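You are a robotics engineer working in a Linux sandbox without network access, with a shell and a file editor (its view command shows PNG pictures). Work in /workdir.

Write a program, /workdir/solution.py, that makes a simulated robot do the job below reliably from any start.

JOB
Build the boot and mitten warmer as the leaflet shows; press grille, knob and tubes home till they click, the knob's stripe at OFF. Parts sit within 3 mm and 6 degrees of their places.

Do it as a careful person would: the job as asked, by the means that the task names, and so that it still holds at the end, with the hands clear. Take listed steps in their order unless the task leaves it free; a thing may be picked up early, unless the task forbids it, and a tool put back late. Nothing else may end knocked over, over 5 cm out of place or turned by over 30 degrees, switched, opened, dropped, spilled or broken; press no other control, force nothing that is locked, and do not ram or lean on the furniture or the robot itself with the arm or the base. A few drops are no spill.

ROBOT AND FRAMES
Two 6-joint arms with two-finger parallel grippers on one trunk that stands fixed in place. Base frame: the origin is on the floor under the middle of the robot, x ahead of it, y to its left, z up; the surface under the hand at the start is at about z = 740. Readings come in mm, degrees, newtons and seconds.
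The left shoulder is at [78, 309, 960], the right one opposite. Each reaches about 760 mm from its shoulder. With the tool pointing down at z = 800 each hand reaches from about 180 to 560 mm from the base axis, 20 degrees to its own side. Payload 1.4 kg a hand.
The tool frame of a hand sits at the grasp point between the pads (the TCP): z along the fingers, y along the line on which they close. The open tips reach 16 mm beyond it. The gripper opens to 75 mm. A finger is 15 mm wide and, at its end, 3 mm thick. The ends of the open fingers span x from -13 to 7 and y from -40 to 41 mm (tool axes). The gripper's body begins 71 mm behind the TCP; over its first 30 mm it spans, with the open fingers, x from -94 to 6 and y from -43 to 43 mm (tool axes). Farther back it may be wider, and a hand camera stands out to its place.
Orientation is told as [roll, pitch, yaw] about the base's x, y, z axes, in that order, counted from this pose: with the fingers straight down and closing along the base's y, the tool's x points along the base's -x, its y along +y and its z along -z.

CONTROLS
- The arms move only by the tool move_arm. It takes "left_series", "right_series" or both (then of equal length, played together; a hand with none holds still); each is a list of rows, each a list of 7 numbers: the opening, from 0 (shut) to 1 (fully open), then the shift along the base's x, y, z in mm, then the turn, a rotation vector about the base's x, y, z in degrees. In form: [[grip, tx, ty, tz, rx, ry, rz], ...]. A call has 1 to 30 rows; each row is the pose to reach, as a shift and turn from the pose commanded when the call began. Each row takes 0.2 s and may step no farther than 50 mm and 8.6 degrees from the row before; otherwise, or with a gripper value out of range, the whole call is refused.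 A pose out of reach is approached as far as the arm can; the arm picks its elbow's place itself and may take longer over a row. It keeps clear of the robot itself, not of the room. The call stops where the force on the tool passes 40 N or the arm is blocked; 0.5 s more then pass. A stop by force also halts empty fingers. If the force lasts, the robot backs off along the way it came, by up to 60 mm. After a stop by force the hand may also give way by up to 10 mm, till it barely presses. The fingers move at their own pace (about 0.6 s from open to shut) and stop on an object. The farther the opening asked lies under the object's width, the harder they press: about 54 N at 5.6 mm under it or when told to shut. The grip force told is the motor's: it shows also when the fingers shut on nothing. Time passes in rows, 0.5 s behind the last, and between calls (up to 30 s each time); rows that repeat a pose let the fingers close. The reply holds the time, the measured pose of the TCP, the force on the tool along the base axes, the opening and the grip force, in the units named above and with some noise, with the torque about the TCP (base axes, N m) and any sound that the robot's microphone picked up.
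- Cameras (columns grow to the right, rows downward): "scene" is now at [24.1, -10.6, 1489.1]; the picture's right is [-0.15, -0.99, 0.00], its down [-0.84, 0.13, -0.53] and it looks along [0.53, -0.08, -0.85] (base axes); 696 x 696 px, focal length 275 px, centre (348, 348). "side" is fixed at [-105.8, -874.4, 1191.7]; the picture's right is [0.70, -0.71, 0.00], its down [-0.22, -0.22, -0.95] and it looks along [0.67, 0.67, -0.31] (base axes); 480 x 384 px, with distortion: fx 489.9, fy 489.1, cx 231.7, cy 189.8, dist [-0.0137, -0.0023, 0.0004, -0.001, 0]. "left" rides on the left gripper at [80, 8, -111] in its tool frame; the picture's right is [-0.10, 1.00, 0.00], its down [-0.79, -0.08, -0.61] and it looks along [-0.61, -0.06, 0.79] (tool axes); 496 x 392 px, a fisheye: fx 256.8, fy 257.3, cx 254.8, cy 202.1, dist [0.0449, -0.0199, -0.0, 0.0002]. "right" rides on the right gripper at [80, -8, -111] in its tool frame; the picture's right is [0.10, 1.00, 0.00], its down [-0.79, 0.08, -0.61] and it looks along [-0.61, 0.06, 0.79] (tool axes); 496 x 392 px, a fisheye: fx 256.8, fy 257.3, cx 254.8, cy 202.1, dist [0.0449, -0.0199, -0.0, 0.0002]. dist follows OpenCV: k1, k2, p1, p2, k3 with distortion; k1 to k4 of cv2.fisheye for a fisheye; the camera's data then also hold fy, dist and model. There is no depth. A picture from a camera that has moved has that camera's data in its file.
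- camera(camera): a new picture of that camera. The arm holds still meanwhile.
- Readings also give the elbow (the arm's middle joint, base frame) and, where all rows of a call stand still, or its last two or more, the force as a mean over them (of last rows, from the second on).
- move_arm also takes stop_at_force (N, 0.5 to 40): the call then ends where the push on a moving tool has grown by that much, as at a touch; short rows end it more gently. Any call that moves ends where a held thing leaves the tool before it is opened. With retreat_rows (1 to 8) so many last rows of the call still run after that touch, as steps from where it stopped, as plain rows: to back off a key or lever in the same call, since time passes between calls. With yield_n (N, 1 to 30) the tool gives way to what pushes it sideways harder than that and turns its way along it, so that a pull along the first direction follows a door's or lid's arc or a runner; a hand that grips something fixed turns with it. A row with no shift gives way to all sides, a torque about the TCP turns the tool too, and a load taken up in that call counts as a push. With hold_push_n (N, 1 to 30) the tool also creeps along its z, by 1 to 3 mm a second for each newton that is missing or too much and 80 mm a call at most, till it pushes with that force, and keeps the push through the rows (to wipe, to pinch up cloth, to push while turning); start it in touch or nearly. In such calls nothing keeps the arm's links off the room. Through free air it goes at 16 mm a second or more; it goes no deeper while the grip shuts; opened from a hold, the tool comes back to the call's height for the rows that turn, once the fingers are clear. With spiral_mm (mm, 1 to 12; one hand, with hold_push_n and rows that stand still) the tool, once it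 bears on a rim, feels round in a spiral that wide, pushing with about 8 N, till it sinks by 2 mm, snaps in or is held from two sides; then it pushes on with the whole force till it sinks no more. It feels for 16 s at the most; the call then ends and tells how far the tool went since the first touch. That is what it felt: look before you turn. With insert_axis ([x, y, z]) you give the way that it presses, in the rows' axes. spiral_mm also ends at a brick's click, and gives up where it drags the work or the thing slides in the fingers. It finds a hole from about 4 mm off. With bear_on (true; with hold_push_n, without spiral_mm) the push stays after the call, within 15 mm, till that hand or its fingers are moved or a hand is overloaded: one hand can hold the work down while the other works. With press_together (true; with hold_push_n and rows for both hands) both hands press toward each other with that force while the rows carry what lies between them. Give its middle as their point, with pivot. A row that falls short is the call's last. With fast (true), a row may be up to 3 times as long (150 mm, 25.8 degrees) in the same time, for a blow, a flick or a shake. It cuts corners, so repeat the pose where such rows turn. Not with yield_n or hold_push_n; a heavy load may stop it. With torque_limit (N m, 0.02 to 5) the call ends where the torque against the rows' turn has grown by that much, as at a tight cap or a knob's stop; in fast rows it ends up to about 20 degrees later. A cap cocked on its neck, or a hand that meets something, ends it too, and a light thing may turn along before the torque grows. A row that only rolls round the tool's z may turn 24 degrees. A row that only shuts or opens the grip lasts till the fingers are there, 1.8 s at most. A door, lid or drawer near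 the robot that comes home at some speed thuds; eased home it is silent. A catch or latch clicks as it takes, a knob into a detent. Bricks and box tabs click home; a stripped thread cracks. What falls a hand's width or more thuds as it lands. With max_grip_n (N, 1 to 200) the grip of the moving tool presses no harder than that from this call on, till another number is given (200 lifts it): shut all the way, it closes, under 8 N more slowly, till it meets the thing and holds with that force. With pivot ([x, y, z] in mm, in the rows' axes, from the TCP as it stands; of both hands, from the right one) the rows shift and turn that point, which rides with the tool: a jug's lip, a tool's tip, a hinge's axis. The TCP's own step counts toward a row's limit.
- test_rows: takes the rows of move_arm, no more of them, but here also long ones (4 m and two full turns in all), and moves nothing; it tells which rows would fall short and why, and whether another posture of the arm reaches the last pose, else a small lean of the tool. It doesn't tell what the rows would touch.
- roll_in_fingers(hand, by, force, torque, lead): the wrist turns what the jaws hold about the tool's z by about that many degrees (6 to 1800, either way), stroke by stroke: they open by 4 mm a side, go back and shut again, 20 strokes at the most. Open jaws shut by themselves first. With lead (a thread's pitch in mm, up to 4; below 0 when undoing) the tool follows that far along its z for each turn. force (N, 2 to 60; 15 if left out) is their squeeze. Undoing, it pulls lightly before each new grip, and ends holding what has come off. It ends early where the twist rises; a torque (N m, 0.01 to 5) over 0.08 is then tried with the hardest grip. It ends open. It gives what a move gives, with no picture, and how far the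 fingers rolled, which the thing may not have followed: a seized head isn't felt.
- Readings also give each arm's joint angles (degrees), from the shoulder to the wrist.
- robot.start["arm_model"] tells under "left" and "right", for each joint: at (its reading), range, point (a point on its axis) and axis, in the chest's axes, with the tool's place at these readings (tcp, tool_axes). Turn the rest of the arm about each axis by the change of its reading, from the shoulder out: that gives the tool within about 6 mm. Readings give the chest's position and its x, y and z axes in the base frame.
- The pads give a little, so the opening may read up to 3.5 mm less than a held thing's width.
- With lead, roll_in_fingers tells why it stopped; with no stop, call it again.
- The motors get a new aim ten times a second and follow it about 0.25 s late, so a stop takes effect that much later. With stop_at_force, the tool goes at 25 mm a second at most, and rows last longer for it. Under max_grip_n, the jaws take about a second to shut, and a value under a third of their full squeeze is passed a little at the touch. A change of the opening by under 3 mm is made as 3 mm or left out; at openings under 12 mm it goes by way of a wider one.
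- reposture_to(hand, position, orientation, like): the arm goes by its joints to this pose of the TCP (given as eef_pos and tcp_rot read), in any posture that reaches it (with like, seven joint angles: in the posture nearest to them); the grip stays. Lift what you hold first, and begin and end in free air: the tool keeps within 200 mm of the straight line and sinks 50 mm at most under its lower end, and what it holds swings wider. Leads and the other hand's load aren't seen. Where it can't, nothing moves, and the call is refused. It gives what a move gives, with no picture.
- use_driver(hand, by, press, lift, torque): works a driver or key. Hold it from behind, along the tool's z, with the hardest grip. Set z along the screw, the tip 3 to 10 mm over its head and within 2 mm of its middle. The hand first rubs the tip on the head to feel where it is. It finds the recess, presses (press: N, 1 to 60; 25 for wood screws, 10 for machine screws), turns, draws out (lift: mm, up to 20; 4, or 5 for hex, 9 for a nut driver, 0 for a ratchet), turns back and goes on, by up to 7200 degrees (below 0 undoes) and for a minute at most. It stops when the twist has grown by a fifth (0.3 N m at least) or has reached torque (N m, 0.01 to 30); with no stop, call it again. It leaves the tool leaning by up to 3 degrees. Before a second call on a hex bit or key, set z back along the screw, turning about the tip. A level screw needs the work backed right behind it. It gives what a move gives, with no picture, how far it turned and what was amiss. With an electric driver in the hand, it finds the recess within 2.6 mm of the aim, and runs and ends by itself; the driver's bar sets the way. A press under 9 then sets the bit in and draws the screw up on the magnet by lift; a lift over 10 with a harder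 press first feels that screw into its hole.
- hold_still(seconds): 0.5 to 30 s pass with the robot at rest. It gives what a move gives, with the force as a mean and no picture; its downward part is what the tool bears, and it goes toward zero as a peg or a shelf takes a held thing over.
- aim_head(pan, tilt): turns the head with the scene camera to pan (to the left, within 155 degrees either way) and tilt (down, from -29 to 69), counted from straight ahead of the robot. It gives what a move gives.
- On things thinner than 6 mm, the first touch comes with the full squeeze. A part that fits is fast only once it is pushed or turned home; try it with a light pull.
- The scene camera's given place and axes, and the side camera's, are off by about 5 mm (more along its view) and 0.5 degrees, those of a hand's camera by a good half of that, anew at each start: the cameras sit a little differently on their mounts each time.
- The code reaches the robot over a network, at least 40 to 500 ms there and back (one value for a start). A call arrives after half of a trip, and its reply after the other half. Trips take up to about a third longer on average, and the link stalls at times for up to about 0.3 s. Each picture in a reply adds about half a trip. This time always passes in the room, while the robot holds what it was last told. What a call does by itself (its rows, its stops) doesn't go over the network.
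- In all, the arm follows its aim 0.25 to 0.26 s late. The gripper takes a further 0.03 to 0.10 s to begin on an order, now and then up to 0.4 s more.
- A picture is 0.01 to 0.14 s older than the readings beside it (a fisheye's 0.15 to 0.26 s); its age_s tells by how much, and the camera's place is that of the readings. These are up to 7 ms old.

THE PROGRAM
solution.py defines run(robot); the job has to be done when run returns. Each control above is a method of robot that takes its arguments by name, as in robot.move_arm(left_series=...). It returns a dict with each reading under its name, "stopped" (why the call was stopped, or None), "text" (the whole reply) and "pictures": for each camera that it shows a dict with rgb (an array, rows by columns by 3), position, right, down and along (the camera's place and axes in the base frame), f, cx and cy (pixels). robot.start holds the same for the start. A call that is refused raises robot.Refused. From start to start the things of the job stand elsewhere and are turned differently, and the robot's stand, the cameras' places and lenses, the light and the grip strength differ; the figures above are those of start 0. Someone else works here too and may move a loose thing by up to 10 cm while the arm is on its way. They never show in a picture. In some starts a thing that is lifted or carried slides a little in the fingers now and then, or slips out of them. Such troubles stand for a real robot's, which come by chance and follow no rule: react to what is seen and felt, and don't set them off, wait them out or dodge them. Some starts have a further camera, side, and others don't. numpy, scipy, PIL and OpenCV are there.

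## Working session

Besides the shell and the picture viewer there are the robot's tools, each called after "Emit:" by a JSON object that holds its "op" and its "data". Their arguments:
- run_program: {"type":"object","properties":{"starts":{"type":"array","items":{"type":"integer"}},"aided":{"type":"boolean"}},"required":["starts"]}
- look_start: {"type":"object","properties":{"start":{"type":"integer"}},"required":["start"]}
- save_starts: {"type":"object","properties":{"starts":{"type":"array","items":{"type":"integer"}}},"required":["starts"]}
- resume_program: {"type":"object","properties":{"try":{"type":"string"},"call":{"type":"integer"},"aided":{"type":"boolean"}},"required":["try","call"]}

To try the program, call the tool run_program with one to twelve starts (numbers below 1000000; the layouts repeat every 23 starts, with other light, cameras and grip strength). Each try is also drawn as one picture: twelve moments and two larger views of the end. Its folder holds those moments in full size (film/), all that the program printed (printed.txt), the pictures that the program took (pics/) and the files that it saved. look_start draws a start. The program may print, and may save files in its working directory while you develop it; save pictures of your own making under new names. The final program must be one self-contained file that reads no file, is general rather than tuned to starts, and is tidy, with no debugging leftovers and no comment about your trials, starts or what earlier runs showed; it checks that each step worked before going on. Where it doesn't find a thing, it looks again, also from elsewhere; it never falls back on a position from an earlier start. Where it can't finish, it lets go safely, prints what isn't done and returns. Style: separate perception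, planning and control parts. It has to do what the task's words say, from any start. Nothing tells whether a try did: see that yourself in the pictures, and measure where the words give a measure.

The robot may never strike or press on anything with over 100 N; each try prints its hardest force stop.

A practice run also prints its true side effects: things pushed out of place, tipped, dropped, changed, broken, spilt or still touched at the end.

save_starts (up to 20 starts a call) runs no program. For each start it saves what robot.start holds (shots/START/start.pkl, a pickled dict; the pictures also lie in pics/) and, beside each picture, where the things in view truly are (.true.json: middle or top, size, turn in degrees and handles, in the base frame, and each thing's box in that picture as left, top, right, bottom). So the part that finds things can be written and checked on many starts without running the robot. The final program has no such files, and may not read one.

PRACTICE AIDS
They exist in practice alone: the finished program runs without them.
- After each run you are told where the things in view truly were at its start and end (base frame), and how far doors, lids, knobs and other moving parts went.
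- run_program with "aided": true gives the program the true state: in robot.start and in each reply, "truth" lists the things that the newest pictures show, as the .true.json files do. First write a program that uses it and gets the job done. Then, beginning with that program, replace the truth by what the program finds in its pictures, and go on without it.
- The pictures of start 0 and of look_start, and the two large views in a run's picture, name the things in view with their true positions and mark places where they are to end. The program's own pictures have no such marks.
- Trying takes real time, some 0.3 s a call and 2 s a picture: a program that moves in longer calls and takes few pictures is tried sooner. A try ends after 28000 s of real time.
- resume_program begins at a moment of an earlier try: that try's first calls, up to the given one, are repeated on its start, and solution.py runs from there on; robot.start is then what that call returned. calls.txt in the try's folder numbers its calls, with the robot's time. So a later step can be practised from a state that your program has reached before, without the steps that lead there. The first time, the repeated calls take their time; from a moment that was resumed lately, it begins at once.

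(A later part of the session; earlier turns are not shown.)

```bash
cd /workdir && cat src/f_perception.py
```

```text
# ======================================================================================
# Perception: keeping the world model up to date
# ======================================================================================

BRIGHT_INSIDE = np.ones(3)


def area_around(point, reach):
    return np.array([point[:2] - reach, point[:2] + reach]).clip(*WORK_AREA)


def read_stripe(view, pose):
    """The knob's pose turned so that its x axis runs along the stripe; None if none is seen."""
    angles = np.arange(0, 360, 2) * DEG
    angle, radius = grid(angles, np.arange(5.0, 13.5))
    points = apply(pose, np.c_[radius * np.cos(angle), radius * np.sin(angle),
                               np.full(len(angle), KNOB.length / 2)])
    colours = view.sample(view.rgb, view.pixels(points))
    paleness = colours[:, 1:].mean(1) * view.sees(points)
    profile = paleness.reshape(len(angles), -1).mean(1)
    usual = np.median(profile)
    if profile.max() < 1.25 * usual + 10:
        return None
    near = np.abs(wrap(angles - angles[profile.argmax()])) < 40 * DEG
    weights = (profile - usual - 0.3 * (profile.max() - usual)).clip(0) * near
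    return pose @ turn(2, np.angle(weights @ np.exp(1j * angles)))


class Perception:
    GOOD_MATCH = 0.4

    def __init__(self, robot, arms, world, calibration):
        self.robot, self.arms, self.world, self.calibration = robot, arms, world, calibration
        self.table_colours = {name: [] for name in ("scene", *MIRROR)}
        self.finger_looks = dict.fromkeys(MIRROR, 0)

    # ---- taking pictures ----

    def look(self, name):
        """A new view from a camera, calibrated on the base where that shows in it."""
        picture = self.robot.camera(camera=name)["pictures"][name]
        if name == "scene":
            told = shift(picture["position"])
            axes = np.array([picture["right"], picture["down"], picture["along"]]).T
            told[:3, :3] = Rotation.from_matrix(axes).as_matrix()
            camera = partial(self.calibration.scene_camera, told)
        else:
            arm = self.arms[name]
            self.calibration.note_posture(name, arm.q)
            camera = partial(self.calibration.hand_camera, name, arm.q, arm.play)
        view = View(picture, camera())
        if name in MIRROR and self.finger_looks[name] < 3:
            self.calibrate_on_fingers(view, camera, self.arms[name])
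        self.hide_arms(view, name)
        colours = self.table_colours[name]
        seen = view.table_colour(self.world.solids())
        if seen is not None:
            colours.append(seen)
        view.balance(np.median(colours, 0) if colours else TABLE_RGB)
        view.shows_base = self.calibrate_on_base(view, camera, name)
        if view.shows_base and name in MIRROR:
            view.mark_rims(*BASE.outline(self.world.base.pose, view.eye))
        return view

    def hide_arms(self, view, name):
        for side, arm in self.arms.items():
            if side == name:
                Fingers(arm.width).hide(view, arm.tool())
            else:
                centres, radii = self.calibration.link_balls(side, arm.q)
                view.hide_balls(centres, radii + 15)
                centres, radii = hand_balls(side, arm.width)
                view.hide_balls(apply(arm.tool(), centres), radii + 12)

    def calibrate_on_fingers(self, view, camera, arm):
        def appears(x):
            tool = self.calibration.tool(arm.side, arm.q, arm.play, x)
            return view.pose @ inverse(camera(x)) @ tool

        fit = fit_pose([view], Fingers(arm.width), arm.tool(), variances(5, 0.6),
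                       reaches=(9, 6, 4, 2, 2), contrast=-BRIGHT_INSIDE)
        if fit.support > 0.6:
            self.calibration.observe(appears, fit.pose, fit.covariance + variances(0.3, 0.2))
            self.finger_looks[arm.side] += 1
            view.pose = camera()

    def calibrate_on_base(self, view, camera, name):
        """Corrects the calibration by how the base appears; tells whether it was seen."""
        def appears(x):
            return view.pose @ inverse(camera(x)) @ self.calibration.base(x)

        def fit_base():
            start = self.world.base.pose
            doubt = self.calibration.uncertainty(appears)
            rough = np.trace(doubt[3:, 3:]) > (1.5 * DEG) ** 2 and name in MIRROR
            if rough:
                start = self.turned_to_fit(view, start, origin(self.arms[name].tool()))
            return fit_pose([view], BASE, start, 9 * doubt + variances(3, 0.5),
                            self.world.solids([self.world.base]), (7, 5, 3, 2, 2), BRIGHT_INSIDE)

        fit = None
        if self.world.base.pose is not None:
            points = BASE.outline(self.world.base.pose, view.eye)[0]
            steepness = unit(view.eye - origin(self.world.base.pose))[2]
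            if view.sees(points, self.world.solids([self.world.base])).mean() < 0.2 or steepness < 0.2:
                return False
            fit = fit_base()
        if fit is None or fit.support < 0.5:
            if not self.find_base(view):
                return False
            fit = fit_base()
            if fit.support < 0.5:
                return False
        self.calibration.observe(appears, fit.pose, fit.covariance + variances(0.1, 0.03))
        self.world.place_base(self.calibration.base())
        view.pose = camera()
        return True

    @staticmethod
    def turned_to_fit(view, pose, pivot):
        """The base's pose, turned about the hand until its outline lies on the white plate."""
        light = cv2.GaussianBlur(view.rgb.min(2), (0, 0), 2)
        for span, step in ((7.5, 1.5), (1.5, 0.5)):
            angles = np.arange(-span, span + 0.1, step) * DEG
            turns = twist(np.stack(grid(0, 0, 0, angles, angles, angles), -1))
            poses = shift(pivot) @ turns @ shift(-pivot) @ pose
            outwards = 3 * np.cross(BASE.directions, UP)
            inner, outer = (view.pixels(apply(poses, (BASE.points + way)[::3]))
                            for way in (-outwards, outwards))
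            free = (1 - view.sample(view.hidden, inner)) * (1 - view.sample(view.hidden, outer))
            steps = np.clip(view.sample(light, inner) - view.sample(light, outer), -40, 40)
            pose = poses[(steps * free).sum(1).argmax()]
        return pose

    def find_base(self, view):
        last = self.world.base.pose
        area = WORK_AREA if last is None else area_around(origin(last), 130)
        score, pose = search(view, BASE, BASE.stances(), self.world.spots(area, 8), view.hidden, 8)
        if score < self.GOOD_MATCH:
            return False
        fit = fit_pose([view], BASE, pose, variances((10, 10, 0), (0, 0, 5)),
                       reaches=(8, 5, 3, 2, 2), contrast=BRIGHT_INSIDE)
        if fit.support < 0.45:
            return False
        self.calibration.move_base(shift(*origin(fit.pose)[:2], BASE.top)
                                   @ turn(2, heading_of(fit.pose)))
        if last is not None:
            self.calibration.doubt_base(15, 3)
        self.world.place_base(self.calibration.base())
        return True

    # ---- loose things ----

    def find_table(self, view):
        spots = np.stack(np.meshgrid(*(np.arange(a, b, 5) for a, b in WORK_AREA.T), TABLE_HEIGHT), -1)
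        wood = view.sample(view.likeness("table") * (1 - view.hidden), view.pixels(spots[:, :, 0]))
        wood = cv2.morphologyEx(np.uint8(wood > 0.6), cv2.MORPH_OPEN, np.ones((7, 7)))
        _, labels, stats, _ = cv2.connectedComponentsWithStats(wood)
        large = 1 + np.flatnonzero(stats[1:, cv2.CC_STAT_AREA] > 1000)
        points = np.float32(spots[np.isin(labels, large)][:, 0, :2])
        if len(points):
            self.world.table_edge = cv2.approxPolyDP(cv2.convexHull(points), 6, True)[:, 0]

    def claimed(self, view, thing):
        """An image that marks what is hidden or is known to show something else."""
        blocked = view.hidden.copy()
        for other in self.world.known([thing]):
            if other.shape not in (TUBE_BOARD, NOZZLE_RACK) or isinstance(thing.shape, Block):
                for hull in other.shape.hulls:
                    view.cover(blocked, apply(other.pose, hull if len(hull) > 8 else filled(hull)), 1)
        return blocked

    def refit(self, views, thing, pose, loose=1.0):
        """Fits a thing's outline, given the ways in which it can lie."""
        shape = thing.shape
        if shape is LEAFLET:
            prior = variances((15, 15, 1), (0, 1, 4))
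        elif isinstance(shape, Block):
            prior = variances((6, 6, 0.5), (0, 0, 4))
        elif np.abs(pose[2, 2]) > 0.9:
            prior = variances((6, 6, 1.5 * loose), (0.3, 0.3, 0))
        else:
            prior = variances((6, 6, 4 * loose), (4 * loose, 4 * loose, 6))
            along = np.r_[0, 0, 0, pose[:3, 2]]
            kept = np.eye(6) - np.outer(along, along)
            prior = kept @ prior @ kept
        others = self.world.solids([thing])
        size = views[0].pixel_size(origin(pose))
        reaches = (3, 2, 2) if size > 1.8 else (7, 5, 3, 2, 2)
        return fit_pose(views, shape, pose, prior, others, reaches)

    def is_there(self, view, thing):
        """Whether a thing still is where it is believed to be; None if the view cannot tell."""
        shifts = np.stack(grid(np.arange(-8, 9, 2.0), np.arange(-8, 9, 2.0), 0), -1)
        if view.sees(origin(thing.pose)[None] + thing.shape.seeds).mean() < 0.5:
            return None
        scores, shown = match(view, thing.shape, thing.pose, shifts, self.claimed(view, thing), 1)
        if shown[len(shown) // 2] < 0.6:
            return True if scores.max() > self.GOOD_MATCH else None
        return scores.max() > 0.25

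    def find(self, view, thing, area):
        """Searches an area for a thing, standing or lying; tells whether it was found."""
        shape = thing.shape
        if not isinstance(shape, Kind):
            stances, step = shape.stances(), 8
        elif shape in TUBES:
            stances, step = shape.lying(np.arange(0, 180, 7.5) * DEG, TABLE_HEIGHT + 4), 4
        else:
            stances, step = shape.standing()[None], 2.5
        score, pose = search(view, shape, stances, self.world.spots(area, step, 8),
                             self.claimed(view, thing), step)
        if score < (0.25 if isinstance(shape, Block) else self.GOOD_MATCH):
            return False
        thing.pose = self.refit([view], thing, pose, 0.3).pose
        if shape is KNOB:
            turned = read_stripe(view, thing.pose)
            thing.pose = thing.pose if turned is None else turned
        return True

    def take_stock(self, view, within=np.inf):
        """Checks the loose things that a view shows, and searches it for those that are gone."""
        order = (LEAFLET, IMPELLER, KNOB, MITTEN, BOOT, GRILLE, SHORT_TUBE, LONG_TUBE, CARTRIDGE,
                 NOZZLE_RACK, TUBE_BOARD)
        things = sorted(self.world.fixtures + self.world.loose(), key=lambda t: order.index(t.shape))
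        areas = {}
        for thing in things:
            if thing.pose is None:
                if within == np.inf:
                    areas[thing] = WORK_AREA
            elif np.linalg.norm(origin(thing.pose) - view.eye) < within:
                if self.is_there(view, thing) is False:
                    areas[thing] = area_around(origin(thing.pose), 130)
                    thing.pose = None
        for thing, area in areas.items():
            self.find(view, thing, area)
        self.tell_boards_apart(view)

    def tell_boards_apart(self, view):
        """The two boards look alike from afar; the tubes' one is the one nearer to them."""
        boards = [thing for thing in self.world.fixtures if thing.shape is not LEAFLET]
        tubes = [origin(part.pose) for part in self.world.loose()
                 if part.shape in TUBES and part.pose is not None]
        if len(tubes) == 4 and all(board.pose is not None for board in boards):
            boards.sort(key=lambda board: np.linalg.norm(origin(board.pose) - np.mean(tubes, 0)))
            for board, shape in zip(boards, (TUBE_BOARD, NOZZLE_RACK)):
                if board.shape is not shape:
                    board.pose, board.shape = shift(0, 0, shape.top - board.shape.top) @ board.pose, shape
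                    board.pose = self.refit([view], board, board.pose).pose

    def measure(self, views, part):
        """Measures a loose part's pose from close by; tells whether that worked."""
        fit = self.refit(views, part, part.pose)
        if fit.support < 0.45 or fit.visible < 0.3:
            return False
        part.pose = fit.pose
        if part.shape is KNOB:
            part.pose = read_stripe(views[-1], fit.pose)
            if part.pose is None:
                part.pose = fit.pose
                return False
        return True

    # ---- parts in the hand and on the base ----

    def measure_held(self, view, part, tool, grasp):
        """The tool's pose in the frame of the part that it holds; None if the part is not seen."""
        pose = tool @ inverse(grasp)
        prior = carried_over(variances((3, 0.6, 3), (0.7, 4, 0.7)), tool @ shift(PINCH), origin(pose))
        fit = fit_pose([view], part.shape, pose, prior, reaches=(9, 6, 4, 2, 2))
        if fit.support < 0.5:
            return None
        pose = read_stripe(view, fit.pose) if part.shape is KNOB else fit.pose
        return inverse(fit.pose if pose is None else pose) @ tool

    def measure_seated(self, view, part):
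        """Fits a built-in part that may lean a little or stand too high."""
        foot = part.pose @ shift(0, 0, -part.shape.length / 2)
        prior = carried_over(variances((0.5, 0.5, 2), (1, 1, 0)), foot, origin(part.pose))
        return fit_pose([view], part.shape, part.pose, prior, self.world.solids([part]), (6, 4, 2, 2))
```

```bash
cd /workdir && cat src/g_planning.py src/h_control.py src/i_job.py
```

```text
# ======================================================================================
# Planning: how to take a part, where to put it down, and the way there
# ======================================================================================

PARKED = np.array([-55, 0, 92, 78, 90, 0]) * DEG
ARM_ROOM = 25.0         # kept around an arm on its way


def opening_for(kind, seated=False):
    """The opening with which the fingers pass a part."""
    return min(kind.width + (12 if seated else 18), FULL_OPENING)


def rising(tool):
    """The way up from a grasp that leads along the pads."""
    closing = tool[..., :3, 1]
    return unit(UP - closing * closing[..., 2:])


def risen(tool, by):
    return shift(by * rising(tool)) @ tool


@dataclass(eq=False)
class Stop:
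    """A pose at which a part rests, and what it costs to have a hand on it there."""
    pose: np.ndarray
    seat: Seat = None
    costs: np.ndarray = None        # by hand and grasp
    frames: np.ndarray = None       # the best of the poses that look the same, by hand and grasp
    checked: bool = False           # against the things around it


@dataclass
class Move:
    """One hand takes a part, seen as lying at `start`, to `goal`."""
    side: str
    grasp: np.ndarray               # the tool's pose in the part's frame
    start: np.ndarray
    goal: np.ndarray
    seat: Seat


class Planner:
    LOOK_RISE = 30.0                # how far over a part the hand stops to look at it
    SEAT_RISE = 7.0                 # how far over the rim of its seat a part is aimed
    RELAY_COST = 2.5

    def __init__(self, world, calibration):
        self.world, self.calibration = world, calibration
        self.random = np.random.default_rng(0)
        self.grasp_sets = {}

    # ---- grasps ----

    def grasps(self, kind):
        """Tool poses in a part's frame at which the hand fits on it, with their own costs."""
        if kind not in self.grasp_sets:
            tilts = np.arange(-90, 91, 6) if kind in TUBES else np.arange(-40, 91, 5)
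            spins = np.arange(0, 360, 7.5) if kind is KNOB else [0]
            tilt, hold, spin = grid(tilts[tilts < 61] if kind is KNOB else tilts, kind.holds, spins)
            grasps = shift(0, 0, hold) @ tool_pose(spin * DEG, tilt * DEG) @ shift(-PINCH)
            gaps = np.min([self.hand_gaps(side, grasps, opening_for(kind), kind.solids(np.eye(4)), 0)
                           for side in MIRROR], 0)
            costs = 4 / (gaps.clip(0) + 1) + (0 if kind in TUBES else 0.08 * (hold - hold.min()))
            self.grasp_sets[kind] = grasps[gaps > 2], costs[gaps > 2]
        return self.grasp_sets[kind]

    @staticmethod
    def alike(kind):
        """The turns of a part that leave it looking the same."""
        spins = turn(2, np.arange(0, 1 if kind is KNOB else 360, 7.5) * DEG)
        return np.concatenate([spins, turn(0, np.pi) @ spins]) if kind in TUBES else spins

    @staticmethod
    def hand_gaps(side, tools, opening, solids, growth=0.04):
        """Clearances of the hand, whose parts count as larger the farther back they are."""
        centres, radii = hand_balls(side, opening)
        radii = radii + np.clip(-growth * centres[:, 2], 0, 4)
        return clearance(apply(tools, centres), radii, solids, 20.0)

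    def rate(self, side, part, tools, seat, checked=True):
        """The cost of having the hand at each of some poses on a part; inf where it cannot."""
        costs = np.full(len(tools), np.inf)
        rise = seat.depth + self.SEAT_RISE if seat else self.LOOK_RISE
        lean, roll = np.pi - lean_of(tools), np.abs(tools[:, 2, 1])
        k = np.flatnonzero((lean < 78 * DEG) & (roll < 0.52))
        k = k[joint_margin(solve_joints(side, tools[k])) > -8]
        q = self.calibration.joints(side, tools[k])
        margin = joint_margin(q)
        k, q, margin = k[margin > 1], q[margin > 1], margin[margin > 1]
        margin = np.minimum(margin, joint_margin(self.calibration.joints(side, risen(tools[k], rise))))
        k, q, margin = k[margin > 1], q[margin > 1], margin[margin > 1]
        gaps = np.clip(apply(tools[k], [(7, 0, 16), (-7, 0, 16), (100, 0, -110)])[..., 2].min(1)
                       - TABLE_HEIGHT - 25 * roll[k], None, 20)
        if checked and len(k):
            solids = [TABLE] + self.world.solids([part])
            opening = opening_for(part.shape, seat is not None)
            gaps = clearance(*self.calibration.link_balls(side, q), solids + TRUNK) - 10
            for height in (seat.recess if seat else 0, rise):
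                free = gaps > 1.5
                gaps[free] = np.minimum(gaps[free], self.hand_gaps(
                    side, risen(tools[k[free]], height), opening, solids))
        leaning = ((lean[k] - 10 * DEG) / (45 * DEG)) ** 2 * (1.0 if seat else 0.3)
        costs[k] = np.where(gaps > 1.5, 10 / gaps.clip(1) + 4 / margin + leaning + 4 * roll[k] ** 2,
                            np.inf)
        return costs

    def assess(self, part, stop, checked):
        grasps, own = self.grasps(part.shape)
        frames = stop.pose @ self.alike(part.shape)
        tools = (frames[:, None] @ grasps).reshape(-1, 4, 4)
        costs = np.array([self.rate(side, part, tools, stop.seat, checked) for side in MIRROR])
        costs = costs.reshape(2, len(frames), len(grasps))
        stop.costs, stop.frames, stop.checked = costs.min(1) + own / 2, frames[costs.argmin(1)], checked
        return stop

    # ---- sequences of moves ----

    def relay_stops(self, part):
        """Free places on the table where a part can be put down and taken anew."""
        kind = part.shape
        reach = kind.length / 2 if kind in TUBES else kind.radius
        spots = self.world.spots(np.array([[280, -400], [640, 440]]), 20, reach + 35)
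        spots[:, 2] = TABLE_HEIGHT + 8
        x, y = spots[:, :2].T
        room = clearance(spots[:, None], reach, self.world.solids([part]), 70.0)
        chosen = []
        for k in np.argsort(-room + 0.05 * np.hypot(x - 380, y)):
            if room[k] > 18 and all(np.linalg.norm(spots[k] - spots[j]) > 95 for j in chosen):
                chosen.append(k)
        if kind in TUBES:
            stances = kind.lying(np.arange(0, 180, 30) * DEG)
        else:
            stances = kind.standing() @ turn(2, np.arange(0, 360 if kind is KNOB else 1, 45) * DEG)
        return [Stop(shift(x[k], y[k], 0) @ stance) for k in chosen for stance in stances]

    def cheapest_chain(self, first, relays, ends):
        """The cheapest list of stops from the first to an end, over two relays at most."""
        def step(a, b):
            return (a.costs + b.costs).min()

        chains = [(0.0, [first])]
        best = (np.inf, None)
        for _ in range(3):
            for (cost, chain), end in itertools.product(chains, ends):
                best = min(best, (cost + step(chain[-1], end), chain + [end]), key=lambda c: c[0])
            chains = [min(((cost + step(chain[-1], relay) + self.RELAY_COST, chain + [relay])
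                           for cost, chain in chains), key=lambda c: c[0], default=(np.inf, None))
                      for relay in relays]
            chains = sorted((c for c in chains if c[0] < best[0]), key=lambda c: c[0])[:40]
        return best

    def next_move(self, part, seats, with_relays=True):
        """The cost of the best way to get a part into one of some seats, and its first move."""
        first = self.assess(part, Stop(part.pose), True)
        if not np.isfinite(first.costs).any():
            return np.inf, None
        ends = [self.assess(part, Stop(self.world.goal(seat), seat), True) for seat in seats]
        cost, chain = self.cheapest_chain(first, [], ends)
        least = first.costs.min() + min(end.costs.min() for end in ends)
        if with_relays and cost > least + self.RELAY_COST + 3:
            relays = [self.assess(part, stop, False) for stop in self.relay_stops(part)]
            while True:
                cost, chain = self.cheapest_chain(first, relays, ends)
                unchecked = [stop for stop in chain or () if not stop.checked]
                if not unchecked:
                    break
                self.assess(part, unchecked[0], True)
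        if chain is None:
            return np.inf, None
        best = np.unravel_index((first.costs + chain[1].costs).argmin(), first.costs.shape)
        return cost, Move(list(MIRROR)[best[0]], self.grasps(part.shape)[0][best[1]],
                          first.frames[best], chain[1].frames[best], chain[1].seat)

    # ---- ways through the air ----

    def arm_gaps(self, side, q, opening, load):
        """Clearances of a whole arm in several postures; the load is a part and its grasp."""
        centres, radii = hand_balls(side, opening)
        solids = [TABLE] + TRUNK + self.world.solids([load[0]] if load else [])
        if load:
            inner, sizes = load[0].shape.balls()
            centres, radii = np.r_[centres, apply(inverse(load[1]), inner)], np.r_[radii, sizes]
        hand = apply(self.calibration.tool(side, q), centres)
        return np.minimum(clearance(hand, radii, solids, 70.0),
                          clearance(*self.calibration.link_balls(side, q), solids, 70.0))

    @staticmethod
    def travel_of(q0, q1):
        """Roughly how far, in mm, the hand gets between postures."""
        return np.linalg.norm((q1 - q0) * [550, 450, 400, 280, 220, 130], axis=-1)

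    def postures_along(self, q0, q1):
        return np.linspace(q0, q1, int(self.travel_of(q0, q1) / 10) + 2)

    def route(self, side, start, goal, opening, load=None, room=ARM_ROOM):
        """Postures along a free way between two, and the clearance at each; or None."""
        ends = np.array([start, goal])
        end_gaps = self.arm_gaps(side, ends, opening, load)

        def is_free(q0, q1):
            q = self.postures_along(q0, q1)
            needed = (end_gaps - 1.5 + 0.12 * self.travel_of(q[:, None], ends)).min(1)
            return (self.arm_gaps(side, q, opening, load) > np.minimum(needed, room)).all()

        corners = [start, goal] if is_free(start, goal) else self.explore(start, goal, is_free)
        if corners is None:
            return self.route(side, start, goal, opening, load, room / 2) if room > 8 else None
        q = np.concatenate([self.postures_along(a, b) for a, b in zip(corners, corners[1:])])
        return q, self.arm_gaps(side, q, opening, load)

    def explore(self, start, goal, is_free):
        """Grows random trees from both postures until they meet; returns the way's corners."""
        trees = [[[start]], [[goal]]]
        for attempt in range(300):
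            mine, other = trees[attempt % 2], trees[1 - attempt % 2]
            aim = mine[0][0] + self.random.uniform(0, 0.6) * (other[0][0] - mine[0][0])
            aim = aim + self.random.normal([0, -22, 3, 10, 0, 0], [15, 15, 18, 18, 15, 20]) * DEG
            aim = np.clip(aim, JOINT_LOW + 5 * DEG, JOINT_HIGH - 5 * DEG)
            branch = min(mine, key=lambda way: self.travel_of(way[-1], aim))
            share = min(1, self.random.uniform(40, 250) / self.travel_of(branch[-1], aim))
            new = branch[-1] + share * (aim - branch[-1])
            if is_free(branch[-1], new):
                mine.append(branch + [new])
                meeting = min(other, key=lambda way: self.travel_of(way[-1], new))
                if is_free(new, meeting[-1]):
                    way = mine[-1] + meeting[::-1]
                    return self.shortened(way[::-1] if attempt % 2 else way, is_free)
        return None

    @staticmethod
    def shortened(way, is_free):
        corners, k = [way[0]], 0
        while k < len(way) - 1:
            k = next(j for j in range(len(way) - 1, k, -1) if j == k + 1 or is_free(way[k], way[j]))
            corners.append(way[k])
        return corners

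    # ---- places to look from ----

    def viewpoints(self, side, target, distances, room):
        """Free postures from which the hand's camera has a point in the open half of its view."""
        heading, tilt, roll, distance = grid(np.arange(-100, 101, 20), np.arange(-5, 51, 11),
                                             [-20, 0, 20], distances)
        sight = nominal_camera(side) @ turn(0, 14 * DEG) @ shift(0, 0, distance)
        tools = turn(2, heading * DEG) @ turn(0, roll * DEG) @ tool_pose(0, tilt * DEG)
        tools = shift(target - origin(tools @ sight)) @ tools
        q = self.calibration.joints(side, tools)
        q = q[joint_margin(q) > 5]
        return q[self.arm_gaps(side, q, FULL_OPENING, None) > room] if len(q) else q


# ======================================================================================
# Control of one arm
# ======================================================================================

class Blocked(Exception):
    """An arm could not make a move."""


class Arm:
    """Moves one hand.  Poses are true ones, except for `command`, which is as the motors see it."""

    ROWS_A_CALL = 30

    def __init__(self, robot, side, calibration):
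        self.robot, self.side, self.calibration = robot, side, calibration
        self.q, self.play = None, np.zeros(6)
        self.read(robot.start)
        self.command = self.q.copy()
        self.opening = self.width
        self.heard = []

    def read(self, reply):
        pose = shift(reply[self.side + "_eef_pos"])
        pose[:3, :3] = Rotation.from_euler("xyz", reply[self.side + "_tcp_rot"], True).as_matrix()
        q = solve_joints(self.side, pose @ POINTING_DOWN)
        if self.q is not None:
            self.play = np.clip(self.play + (q - self.q) / (0.15 * DEG), -1, 1)
        self.q, self.width = q, reply[self.side + "_width"]
        self.force = np.array(reply[self.side + "_force"])

    def tool(self):
        return self.calibration.tool(self.side, self.q - FLEX * (self.command - self.q), self.play)

    def joints_for(self, pose):
        return self.calibration.joints(self.side, pose, self.play)

    def send(self, postures, opening=None, **options):
        """Commands some postures, one a row, with an opening for all or one for each."""
        postures = np.clip(postures, JOINT_LOW - [0, 0, 0.05, 0, 0, 0], JOINT_HIGH)
        openings = np.broadcast_to(self.opening if opening is None else opening, len(postures))
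        rows = []
        last = self.command
        for q, width in zip(postures, openings):
            step = difference(forward(self.side, last), forward(self.side, q))
            count = int(max(np.linalg.norm(step[:3]) / 47, np.linalg.norm(step[3:]) / (8.2 * DEG))) + 1
            rows += [(part, width) for part in np.linspace(last, q, count + 1)[1:]]
            last = q
        for k in range(0, len(rows), self.ROWS_A_CALL):
            q, width = (np.array(column) for column in zip(*rows[k:k + self.ROWS_A_CALL]))
            steps = difference(forward(self.side, self.command), forward(self.side, q))
            series = np.c_[np.clip(width / FULL_OPENING, 0, 1), steps[:, :3], steps[:, 3:] / DEG]
            reply = self.robot.move_arm(**{self.side + "_series": series.tolist()}, **options)
            self.command, self.opening = q[-1], width[-1]
            self.read(reply)
            self.heard += [reply["heard"]] if reply.get("heard") else []
            if reply["stopped"]:
                self.command = self.q.copy()
                raise Blocked(reply["stopped"])

    def follow(self, postures, gaps, opening=None):
        """Goes along a planned way, the slower the nearer it comes to things."""
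        tools = forward(self.side, postures)
        steps = difference(tools[:-1], tools[1:])
        far = np.linalg.norm(steps[:, :3], axis=1)
        turned = np.linalg.norm(steps[:, 3:], axis=1)
        pace = np.clip(0.9 * np.minimum(gaps[:-1], gaps[1:]), 12, 45)
        time = np.r_[0, np.cumsum(np.maximum(far / pace, turned / (pace / 45 * 8 * DEG)) + 1e-6)]
        moments = np.linspace(0, time[-1], int(time[-1]) + 2)[1:]
        self.send(np.stack([np.interp(moments, time, joint) for joint in postures.T], -1), opening)

    def line(self, pose, pace, start=None):
        """Postures that lead straight to a pose, `pace` mm a row."""
        start = self.tool() if start is None else start
        step = difference(start, pose)
        count = int(max(np.linalg.norm(step[:3]), 200 * np.linalg.norm(step[3:])) / pace) + 1
        return self.joints_for(between(start, pose, np.arange(1, count + 1) / count))

    def glide(self, pose, pace=10.0, opening=None):
        """Goes straight to a pose, keeping the lead that the command has over the joints."""
        self.send(self.line(pose, pace) + self.lead(), opening)

    def lead(self):
        return np.clip(self.command - self.q, -0.8 * DEG, 0.8 * DEG)

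    def settle(self, pose, tolerance, point=PINCH, tries=4):
        """Corrects for the joints' friction until a point of the tool is near its place."""
        def miss():
            return np.linalg.norm(apply(pose, [point]) - apply(self.tool(), [point]))

        for _ in range(tries):
            if miss() < tolerance:
                break
            self.send([self.command + 0.8 * (self.joints_for(pose) - self.q)])
        return miss()

    def set_opening(self, opening):
        self.send([self.command], opening)

    def pushing(self, force, point):
        """By how much the command must lead the joints for the hand to exert a force at a point."""
        return joint_torques(self.side, self.q, np.asarray(force, float), point) * (1 + FLEX) / STIFFNESS


# ======================================================================================
# The job
# ======================================================================================

class Setback(Exception):
    """A step did not work, and can be tried again."""


class Builder:
    def __init__(self, robot):
        self.steps = leaflet_steps()
        self.world = World(self.steps)
        self.calibration = Calibration()
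        self.arms = {side: Arm(robot, side, self.calibration) for side in MIRROR}
        self.eyes = Perception(robot, self.arms, self.world, self.calibration)
        self.planner = Planner(self.world, self.calibration)

    # ---- getting about ----

    def travel(self, arm, goal, opening=None, load=None):
        """Takes an arm to a posture, the other one being out of the way."""
        other = self.arms[OTHER[arm.side]]
        if goal is not PARKED:
            self.park(other)
        width = arm.width if opening is None else max(opening, arm.width)
        way = self.planner.route(arm.side, arm.q, goal, width, load)
        if way is None:
            raise Setback("no free way for the arm")
        arm.follow(*way, opening)

    def park(self, arm):
        if np.abs(arm.q - PARKED).max() > 5 * DEG:
            self.travel(arm, PARKED)

    def survey(self):
        for arm in self.arms.values():
            self.park(arm)
        view = self.eyes.look("scene")
        self.eyes.find_table(view)
        self.eyes.take_stock(view)

    def calibrate(self, arm):
        """Looks at the base from the postures in which the arm is least well known."""
        side = arm.side
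        centre = origin(self.world.base.pose)
        postures = self.planner.viewpoints(side, centre, (250, 330), 55)

        def doubt(q):
            covariance = self.calibration.uncertainty(partial(self.calibration.tool, side, q, 0))
            return np.trace(covariance[:3, :3]) + 200 ** 2 * np.trace(covariance[3:, 3:])

        middle = np.median(postures, 0)
        posture = min(postures, key=lambda q: self.planner.travel_of(q, middle))
        for _ in range(5):
            self.travel(arm, posture, FULL_OPENING)
            self.eyes.look(side)
            posture = max(postures, key=doubt)

    # ---- taking a part ----

    def pick(self, part, move):
        arm = self.arms[move.side]
        opening = opening_for(part.shape)
        part.pose = move.start
        self.travel(arm, arm.joints_for(risen(part.pose @ move.grasp, Planner.LOOK_RISE)), opening)
        view = self.eyes.look(arm.side)
        self.eyes.take_stock(view, 330)
        if part.pose is None or not self.eyes.measure([view], part):
            raise Setback("the part is not where it was")
        tool = part.pose @ move.grasp
        arm.glide(risen(tool, 15))
        arm.settle(risen(tool, 15), 1.5)
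        arm.glide(tool, 5)
        arm.settle(tool, 1.0)
        grasp = inverse(part.pose) @ arm.tool()
        arm.set_opening(0)
        part.held = True
        centred = inverse(grasp)
        centred = shift(0, -centred[1, 3], 0) @ centred
        arm.glide(risen(arm.tool(), Planner.LOOK_RISE), 8)
        return inverse(centred)
```

```bash
cd /workdir && cat dev/harness.py dev/exp1.py dev/exp2.py dev/util.py
```

```text
# ---------------- development harness ----------------
import pickle,time,sys,traceback
np.set_printoptions(precision=1,suppress=True,linewidth=220)
class Spy:
    def __init__(s,robot):
        s.robot=robot;s.start=robot.start;s.Refused=robot.Refused;s.n=0;s.f=open('calls.pkl','wb');pickle.dump(('start',{},robot.start),s.f);s.clock=0;s.last=robot.start
    def __getattr__(s,name):
        def call(**kw):
            r=getattr(s.robot,name)(**kw);s.n+=1;pickle.dump((name,kw,r),s.f);s.f.flush()
            if 'clock' in r: s.clock=r['clock'];s.last=r
            if name=='move_arm' and (r['stopped'] or r.get('heard') or 'spiral_mm' in kw):
                print('   TEXT',s.n,r['stopped'],[l for l in r['text'].split('\n') if not l.startswith(('left_','right_','chest','head','clock'))])
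            return r
        return call
FITS=[]
_fit=fit_pose
def fit_pose(views,shape,start,prior,*a,**k):
    f=_fit(views,shape,start,prior,*a,**k)
    FITS.append((views[-1],shape,start,f,views[-1].pose.copy()));return f
def flush(spy,tag):
    by={}
    for v,*rest in FITS: by.setdefault(id(v),(v,[]))[1].append(rest)
    for j,(v,l) in enumerate(by.values()):
        im=cv2.resize((255*(np.clip(v.rgb,0,255)/255.)**.75).astype(np.uint8)[:,:,::-1],None,fx=2,fy=2,interpolation=cv2.INTER_CUBIC);keep=v.pose
        for shape,st,f,pose in l:
            v.pose=pose
            for T,col in ((st,(0,0,255)),(f.pose,(0,255,0))):
                for u in v.pixels(shape.outline(T,v.eye)[0]):
                    if abs(u).max()<3000: cv2.circle(im,tuple(int(x) for x in np.round((u+.5)*2-.5)),0,col,-1)
            print(f"   fit {getattr(shape,'name',type(shape).__name__)} sup {f.support:.2f} vis {f.visible:.2f} moved",difference(st,f.pose)*[1,1,1,57.3,57.3,57.3])
        v.pose=keep
        cv2.imwrite(f'v{spy.n:03d}_{j}_{tag}.jpg',im if v.fisheye is None else im[::-1,::-1],[1,90])
    FITS.clear()
def show(T): return f"{origin(T)} lean {lean_of(T)/DEG:.1f} hd {heading_of(T)/DEG:.0f}"
def save(b,spy):
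    r=[a.robot for a in b.arms.values()]
    for o in (*b.arms.values(),b.eyes): o.robot=None
    state=dict(cal=b.calibration.__dict__,arms={s:{k:v for k,v in a.__dict__.items() if k!='calibration'} for s,a in b.arms.items()},colours=b.eyes.table_colours,fl=b.eyes.finger_looks,edge=b.world.table_edge)
    seats=[s for st in b.steps for s in st]
    state['things']=[(t.pose,seats.index(t.seat) if t.seat else None,t.shape is TUBE_BOARD) for t in [b.world.base]+b.world.fixtures+b.world.parts]
    pickle.dump(state,open(f'state{spy.n}.pkl','wb'))
    for o in (*b.arms.values(),b.eyes): o.robot=spy
def load(b,spy,f):
    st=pickle.load(open(f,'rb'));b.calibration.__dict__.update(st['cal'])
    for s,a in b.arms.items(): a.__dict__.update(st['arms'][s]);a.robot=spy
    b.eyes.table_colours=st['colours'];b.eyes.finger_looks=st['fl'];b.world.table_edge=st['edge'];seats=[s for x in b.steps for s in x]
    for t,(pose,seat,board) in zip([b.world.base]+b.world.fixtures+b.world.parts,st['things']):
        t.pose=pose;t.seat=None if seat is None else seats[seat]
        if t.shape in (TUBE_BOARD,NOZZLE_RACK): t.shape=TUBE_BOARD if board else NOZZLE_RACK

RESUME=None
def insert(b,spy,arm,part,move,grasp):
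    seat=move.seat;kind=part.shape;foot=shift(0,0,-kind.length/2)
    goal=move.goal;spin=inverse(b.world.goal(seat))@goal
    def G(): return shift(0,0,seat.depth)@b.world.goal(seat)@spin@foot
    def at(h,xy=(0,0),rot=(0,0,0)): return displaced(G(),np.r_[xy,h,rot])@inverse(foot)@grasp
    def now(): return difference(G(),arm.tool()@inverse(grasp)@foot)
    def rep(tag):
        d=now();print(f'  {tag} n{spy.n} foot',d[:3],'rot',d[3:]/DEG,'F',arm.force);return d
    def pt(): return origin(arm.tool()@inverse(grasp)@foot)
    def look():
        nonlocal grasp
        b.calibration.doubt_base(1,.3);v=b.eyes.look(arm.side)
        g=b.eyes.measure_held(v,part,arm.tool(),grasp)
        if seat.on:
            c=b.world.part_in(seat.on);part.pose=arm.tool()@inverse(g if g is not None else grasp);f=b.eyes.measure_seated(v,c)
            if f.support>.5: c.pose=f.pose
        flush(spy,'held')
        if g is None: print('NOT SEEN IN HAND')
        else:
            print('  in hand change',difference(inverse(grasp),inverse(g))*[1,1,1,57.3,57.3,57.3]);grasp=g
    def ramp(keys):
        q=[arm.command[None]]
        for T,F,n in keys: q.append(np.linspace(q[-1][-1],arm.joints_for(T)+arm.pushing(F,pt()),n+1)[1:])
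        arm.send(np.concatenate(q[1:]))
    u=unit(np.cross(at(0)[:3,1],UP));u*=np.sign(u@at(0)[:3,0]);w=np.cross(UP,u)
    def trial(m,du,dw):
        xy=(du*u+dw*w)[:2];O=np.zeros(3)
        if m=='A':
            ramp([(at(7,xy),O,3),(at(3,xy),O,3)]);d0=now()
            ramp([(at(-2,xy),O,4),(at(-2,xy),-4*UP,5)])
        elif m=='C':
            ramp([(at(7,xy),O,3),(at(3,xy),O,3)]);d0=now()
            ramp([(at(-1,xy),O,4),(at(-1,xy),-3*UP,3)])
            if now()[2]>-2.5:
                r=spy.move_arm(**{arm.side+'_series':[[0,0,0,0,0,0,0]]*3},hold_push_n=8,spiral_mm=5,insert_axis=[0,0,-1]);arm.read(r);arm.command=arm.q.copy()
                rep('spiral');d=now()
                try: arm.send([arm.q+[0,-.05,0,0,0,0]]*1,stop_at_force=.5)
                except Blocked: pass
        else:
            e=u if m=='B' else w
            rot=np.cross(UP,e)*6*DEG;back=xy-3*e[:2]
            ramp([(at(8,back,rot),O,4),(at(4,back,rot),O,3)]);d0=now()
            ramp([(at(-1,back,rot),O,4),(at(-1,back,rot),-3*UP,3),(at(-2,xy,rot),-3*UP+3.5*e,6),(at(-3,xy),-4*UP+3*e,5),(at(-3,xy),-4*UP,3)])
        d=now();ok=d[2]<-3
        print(f'  trial {m} {du} {dw} n{spy.n}: before u,w,z {d0[:3]@u:.1f} {d0[:3]@w:.1f} {d0[2]:.1f}  after {d[:3]@u:.1f} {d[:3]@w:.1f} {d[2]:.1f} rot',d[3:]/DEG,'F',arm.force,'IN' if ok else '--')
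        return ok
    def out(): d=now();ramp([(at(d[2],d[:2]),np.zeros(3),3),(at(12,d[:2]),np.zeros(3),4)])
    b.travel(arm,arm.joints_for(at(12)),None,(part,grasp));look();look()
    if kind not in TRIED:
        TRIED.append(kind)
        for m in 'ABD':
            for du,dw in ((0,0),(2.5,0),(-2.5,0),(0,2.5),(0,-2.5)):
                trial(m,du,dw);out()
            look()
    for m in 'BDABDA':
        if trial(m,0,0): break
        out();look()
    else: return False
    d=now();arm.heard.clear();ramp([(at(-seat.depth,d[:2]),np.zeros(3),8)]);d=rep('down')
    for F in ((4,8,12,15,18,21,24,27) if seat.clicks else (3,6)):
        try: ramp([(at(d[2]),-F*UP,3)])
        except Blocked as e: print(e);break
        d=rep(f'press {F}')
        if arm.heard: break
    ramp([(at(d[2],d[:2]),np.zeros(3),4)]);d=rep('eased')
    arm.set_opening(opening_for(kind,True));rep('opened')
    part.held=False;part.seat=seat;part.pose=b.world.goal(seat)@spin
    arm.glide(risen(arm.tool(),seat.depth+12),6)
    v=b.eyes.look(arm.side);f=b.eyes.measure_seated(v,part);flush(spy,'seated')
    return True
TRIED=[]
def putdown(b,spy,arm,part,move,grasp):
    b.travel(arm,arm.joints_for(risen(move.goal@grasp,25)),None,(part,grasp))
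    v=b.eyes.look(arm.side);g=b.eyes.measure_held(v,part,arm.tool(),grasp);flush(spy,'relay')
    if g is not None: grasp=g
    T=move.goal@grasp;arm.glide(risen(T,4),6);arm.settle(risen(T,3),1);arm.glide(risen(T,-2),2)
    part.pose=arm.tool()@inverse(grasp);print('  put down',show(part.pose));part.pose=move.goal
    arm.set_opening(opening_for(part.shape));part.held=False;arm.glide(risen(T,30),8)
def run(robot):
    spy=Spy(robot);b=Builder(spy);t0=time.time()
    if RESUME: load(b,spy,RESUME)
    else: b.survey();flush(spy,'survey')
    for t in b.world.known(): print(getattr(t.shape,'name',t.shape.colour),show(t.pose))
    for arm in b.arms.values() if not RESUME else ():
        b.calibrate(arm);flush(spy,'cal')
        for k in Calibration.ARM_ERRORS: print(k,b.calibration.error((arm.side,k))*(np.array([1,1,1,57.3,57.3,57.3]) if k in('mount','tool','camera','wander') else 57.3))
    for step in b.steps:
        seats=[s for s in step if not b.world.part_in(s)];fails=0
        while seats and fails<3:
            save(b,spy)
            parts=[p for p in b.world.loose(seats[0].kind) if p.pose is not None]
            if not parts: print('none');break
            (c,m),p=min(((b.planner.next_move(p,seats),p) for p in parts),key=lambda x:x[0][0])
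            if m is None: print('no plan',p.shape.name);break
            print(f'== n{spy.n} t{spy.clock:.0f} real {time.time()-t0:.0f}',p.shape.name,m.side,'cost',round(c,1),'lean',180-lean_of(m.start@m.grasp)/DEG,180-lean_of(m.goal@m.grasp)/DEG,'pinch',origin(m.grasp@shift(PINCH)),m.seat and m.seat.spot)
            arm=b.arms[m.side]
            try:
                g=b.pick(p,m);flush(spy,'pick');print('  width',arm.width,'part',show(p.pose))
                if abs(arm.width-p.shape.width)>6: print('BAD GRIP');return
                if m.seat:
                    if not insert(b,spy,arm,p,m,g): return
                    seats.remove(m.seat)
                else: putdown(b,spy,arm,p,m,g)
            except Setback as e:
                flush(spy,'setback');print('SETBACK',e);fails+=1
                if p.held: return
                b.survey();flush(spy,'survey')
        if seats and step[0].kind in TUBES: break
    print('real',time.time()-t0)
def run(robot):
    spy=Spy(robot);b=Builder(spy);load(b,spy,'/workdir/runs/011_start21/state24.pkl');out=[]
    for side in ('left','right'):
      arm=b.arms[side]
      for kind in (IMPELLER,GRILLE,SHORT_TUBE,LONG_TUBE,KNOB,CARTRIDGE,MITTEN,BOOT):
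        part=min(b.world.loose(kind),key=lambda p:p.pose[0,3])
        if (part.pose[1,3]>0)!=(side=='left'): continue
        Q=b.planner.viewpoints(side,origin(part.pose),(150,175,200),22)
        if not len(Q): continue
        d=origin(b.calibration.tool(side,Q)@nominal_camera(side))-origin(part.pose);dist=np.linalg.norm(d,axis=1);d=unit(d)
        ch=[np.argmin(d[:,2]+dist/300)]
        for _ in range(3): ch.append(np.argmax(np.min([np.linalg.norm(d-d[c],axis=1) for c in ch],0)-dist/200-.4*d[:,2]))
        for c in ch:
            try: b.travel(arm,Q[c],FULL_OPENING)
            except Setback: continue
            v=b.eyes.look(side);b.eyes.measure([v],part);flush(spy,'shape');v.likenesses={};out.append((kind.name,part.pose,v.__dict__))
    pickle.dump(out,open('shapes.pkl','wb'))
    # knob
    seat=b.steps[2][0];part=b.world.loose(KNOB)[0];c,move=b.planner.next_move(part,[seat]);arm=b.arms[move.side];grasp=b.pick(part,move);flush(spy,'pick')
    foot=shift(0,0,-KNOB.length/2)
    def G(): return shift(0,0,seat.depth)@b.world.goal(seat)@foot
    def at(h,xy=(0,0),rot=(0,0,0)): return displaced(G(),np.r_[xy,h,rot])@inverse(foot)@grasp
    b.travel(arm,arm.joints_for(at(14)),None,(part,grasp))
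    v=b.eyes.look(arm.side);g=b.eyes.measure_held(v,part,arm.tool(),grasp);flush(spy,'held');print(grasp,g)
    save(b,spy);pickle.dump((grasp,g,arm.side),open('grasp.pkl','wb'))
    def now(): return difference(G(),arm.tool()@inverse(grasp)@foot)
    def pt(): return origin(arm.tool()@inverse(grasp)@foot)
    def ramp(keys):
        q=[arm.command[None]]
        for T,F,n in keys: q.append(np.linspace(q[-1][-1],arm.joints_for(T)+arm.pushing(F,pt()),n+1)[1:])
        arm.send(np.concatenate(q[1:]))
    O=np.zeros(3)
    for x,y in [(k,0) for k in np.arange(-20,21,2.)]+[(0,k) for k in np.arange(-8,9,2.)]:
        ramp([(at(9,now()[:2]),O,2),(at(9,(x,y)),O,2),(at(2,(x,y)),O,4)]);d0=now()
        ramp([(at(-3,(x,y)),O,4),(at(-4,(x,y)),-5*UP,5)]);d=now();print(f'probe {x} {y} n{spy.n}',d0[:3],d[:3],arm.force)
    ramp([(at(25,now()[:2]),O,4)])
    # resync test
    try: arm.send([arm.command+[0,-.03,0,0,0,0]]*2,stop_at_force=.5)
    except Blocked as e: print('blocked',e)
    T=forward(arm.side,arm.q)
    r=spy.reposture_to(hand=arm.side,position=origin(T).tolist(),orientation=Rotation.from_matrix((T@inverse(POINTING_DOWN))[:3,:3]).as_euler('xyz',True).tolist(),like=spy.last[arm.side+'_joint angles'])
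    print(r['text']);q=arm.q;arm.read(r);print((arm.q-q)/DEG)
import sys,os,pickle,json,glob,time
sys.path.insert(0,'/workdir/dev')
from core import *
np.set_printoptions(precision=2,suppress=True,linewidth=220)
def truth(i):
    th={}
    for f in glob.glob(f'/workdir/shots/{i}/pics/*.true.json'):
        for t in json.load(open(f))['things']: th[(t['name'],tuple(t['centre']))]=t
    return list(th.values())
def tpose(t):
    T=shift(t['centre'])@turn(2,t['yaw']*DEG)
    return T@turn(0,t["tilt"]*DEG) if t['tilt'] else T
def told(c):
    T=shift(c['position']);T[:3,:3]=Rotation.from_matrix(np.array([c['right'],c['down'],c['along']]).T).as_matrix();return T
def rq(r,side): return np.radians(np.array(r[side+'_joint angles'])[[0,1,3,4,5,6]])
def start(i): return pickle.load(open(f'/workdir/shots/{i}/start.pkl','rb'))
def oldlog(f):
    log=pickle.load(open(f,'rb'));last=None;out=[];prev=None
    for kind,side,p,R,r in log:
        if kind in('move','start'): prev=last;last=r
        else: out.append((side,r['pictures'][side],last,prev))
    return out
def canvas(view,S=2,gamma=.75):
    im=(255*(np.clip(view.rgb,0,255)/255.)**gamma).astype(np.uint8)[:,:,::-1].copy()
    return cv2.resize(im,None,fx=S,fy=S,interpolation=cv2.INTER_CUBIC)
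def dots(im,view,P,col,S=2,r=0):
    for u in view.pixels(P):
        if abs(u).max()<3000: cv2.circle(im,tuple(int(v) for v in np.round((u+.5)*S-.5)),r,col,-1)
def tile(ims,cols,out):
    h=max(i.shape[0] for i in ims);w=max(i.shape[1] for i in ims)
    S=np.zeros((h*((len(ims)+cols-1)//cols),w*cols,3),np.uint8)
    for k,i in enumerate(ims): S[k//cols*h:k//cols*h+i.shape[0],k%cols*w:k%cols*w+i.shape[1]]=i
    cv2.imwrite(out,S)
SH={'fan impeller':IMPELLER,'fan grille':GRILLE,'timer knob':KNOB,'charcoal cartridge':CARTRIDGE,'short air tube':SHORT_TUBE,'long air tube':LONG_TUBE,'mitten nozzle':MITTEN,'boot nozzle':BOOT,'blower base':BASE,'tube board':TUBE_BOARD,'nozzle rack':NOZZLE_RACK}
def tshape(t):
    s=SH[t['name']];T=tpose(t)
    if isinstance(s,Block): T[2,3]=s.top
    return s,T
def calls(run):
    f=open(f'/workdir/runs/{run}/calls.pkl','rb');out=[]
    while True:
        try: out.append(pickle.load(f))
        except EOFError: return out
class Stub:
    def camera(s,camera): return s.reply
def replay(run,until=10**9):
    """yields n, builder, camera name, view for all pictures of a run (base and calibration only)"""
    C=calls(run);r=Stub();r.start=C[0][2];b=Builder(r)
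    for n,(name,kw,rep) in enumerate(C[1:until],1):
        if name=='camera':
            r.reply=rep;v=b.eyes.look(kw['camera']);yield n,b,kw['camera'],v
        else:
            for s in MIRROR:
                if s+'_series' in kw: b.arms[s].read(rep)
def crop(v,P,half,S=6):
    u=v.pixels(np.array(P,float));x,y=int(u[0]),int(u[1])
    return lambda im: cv2.copyMakeBorder(im,half*S,half*S,half*S,half*S,0)[y*S:(y+2*half)*S,x*S:(x+2*half)*S][::-1,::-1]
```

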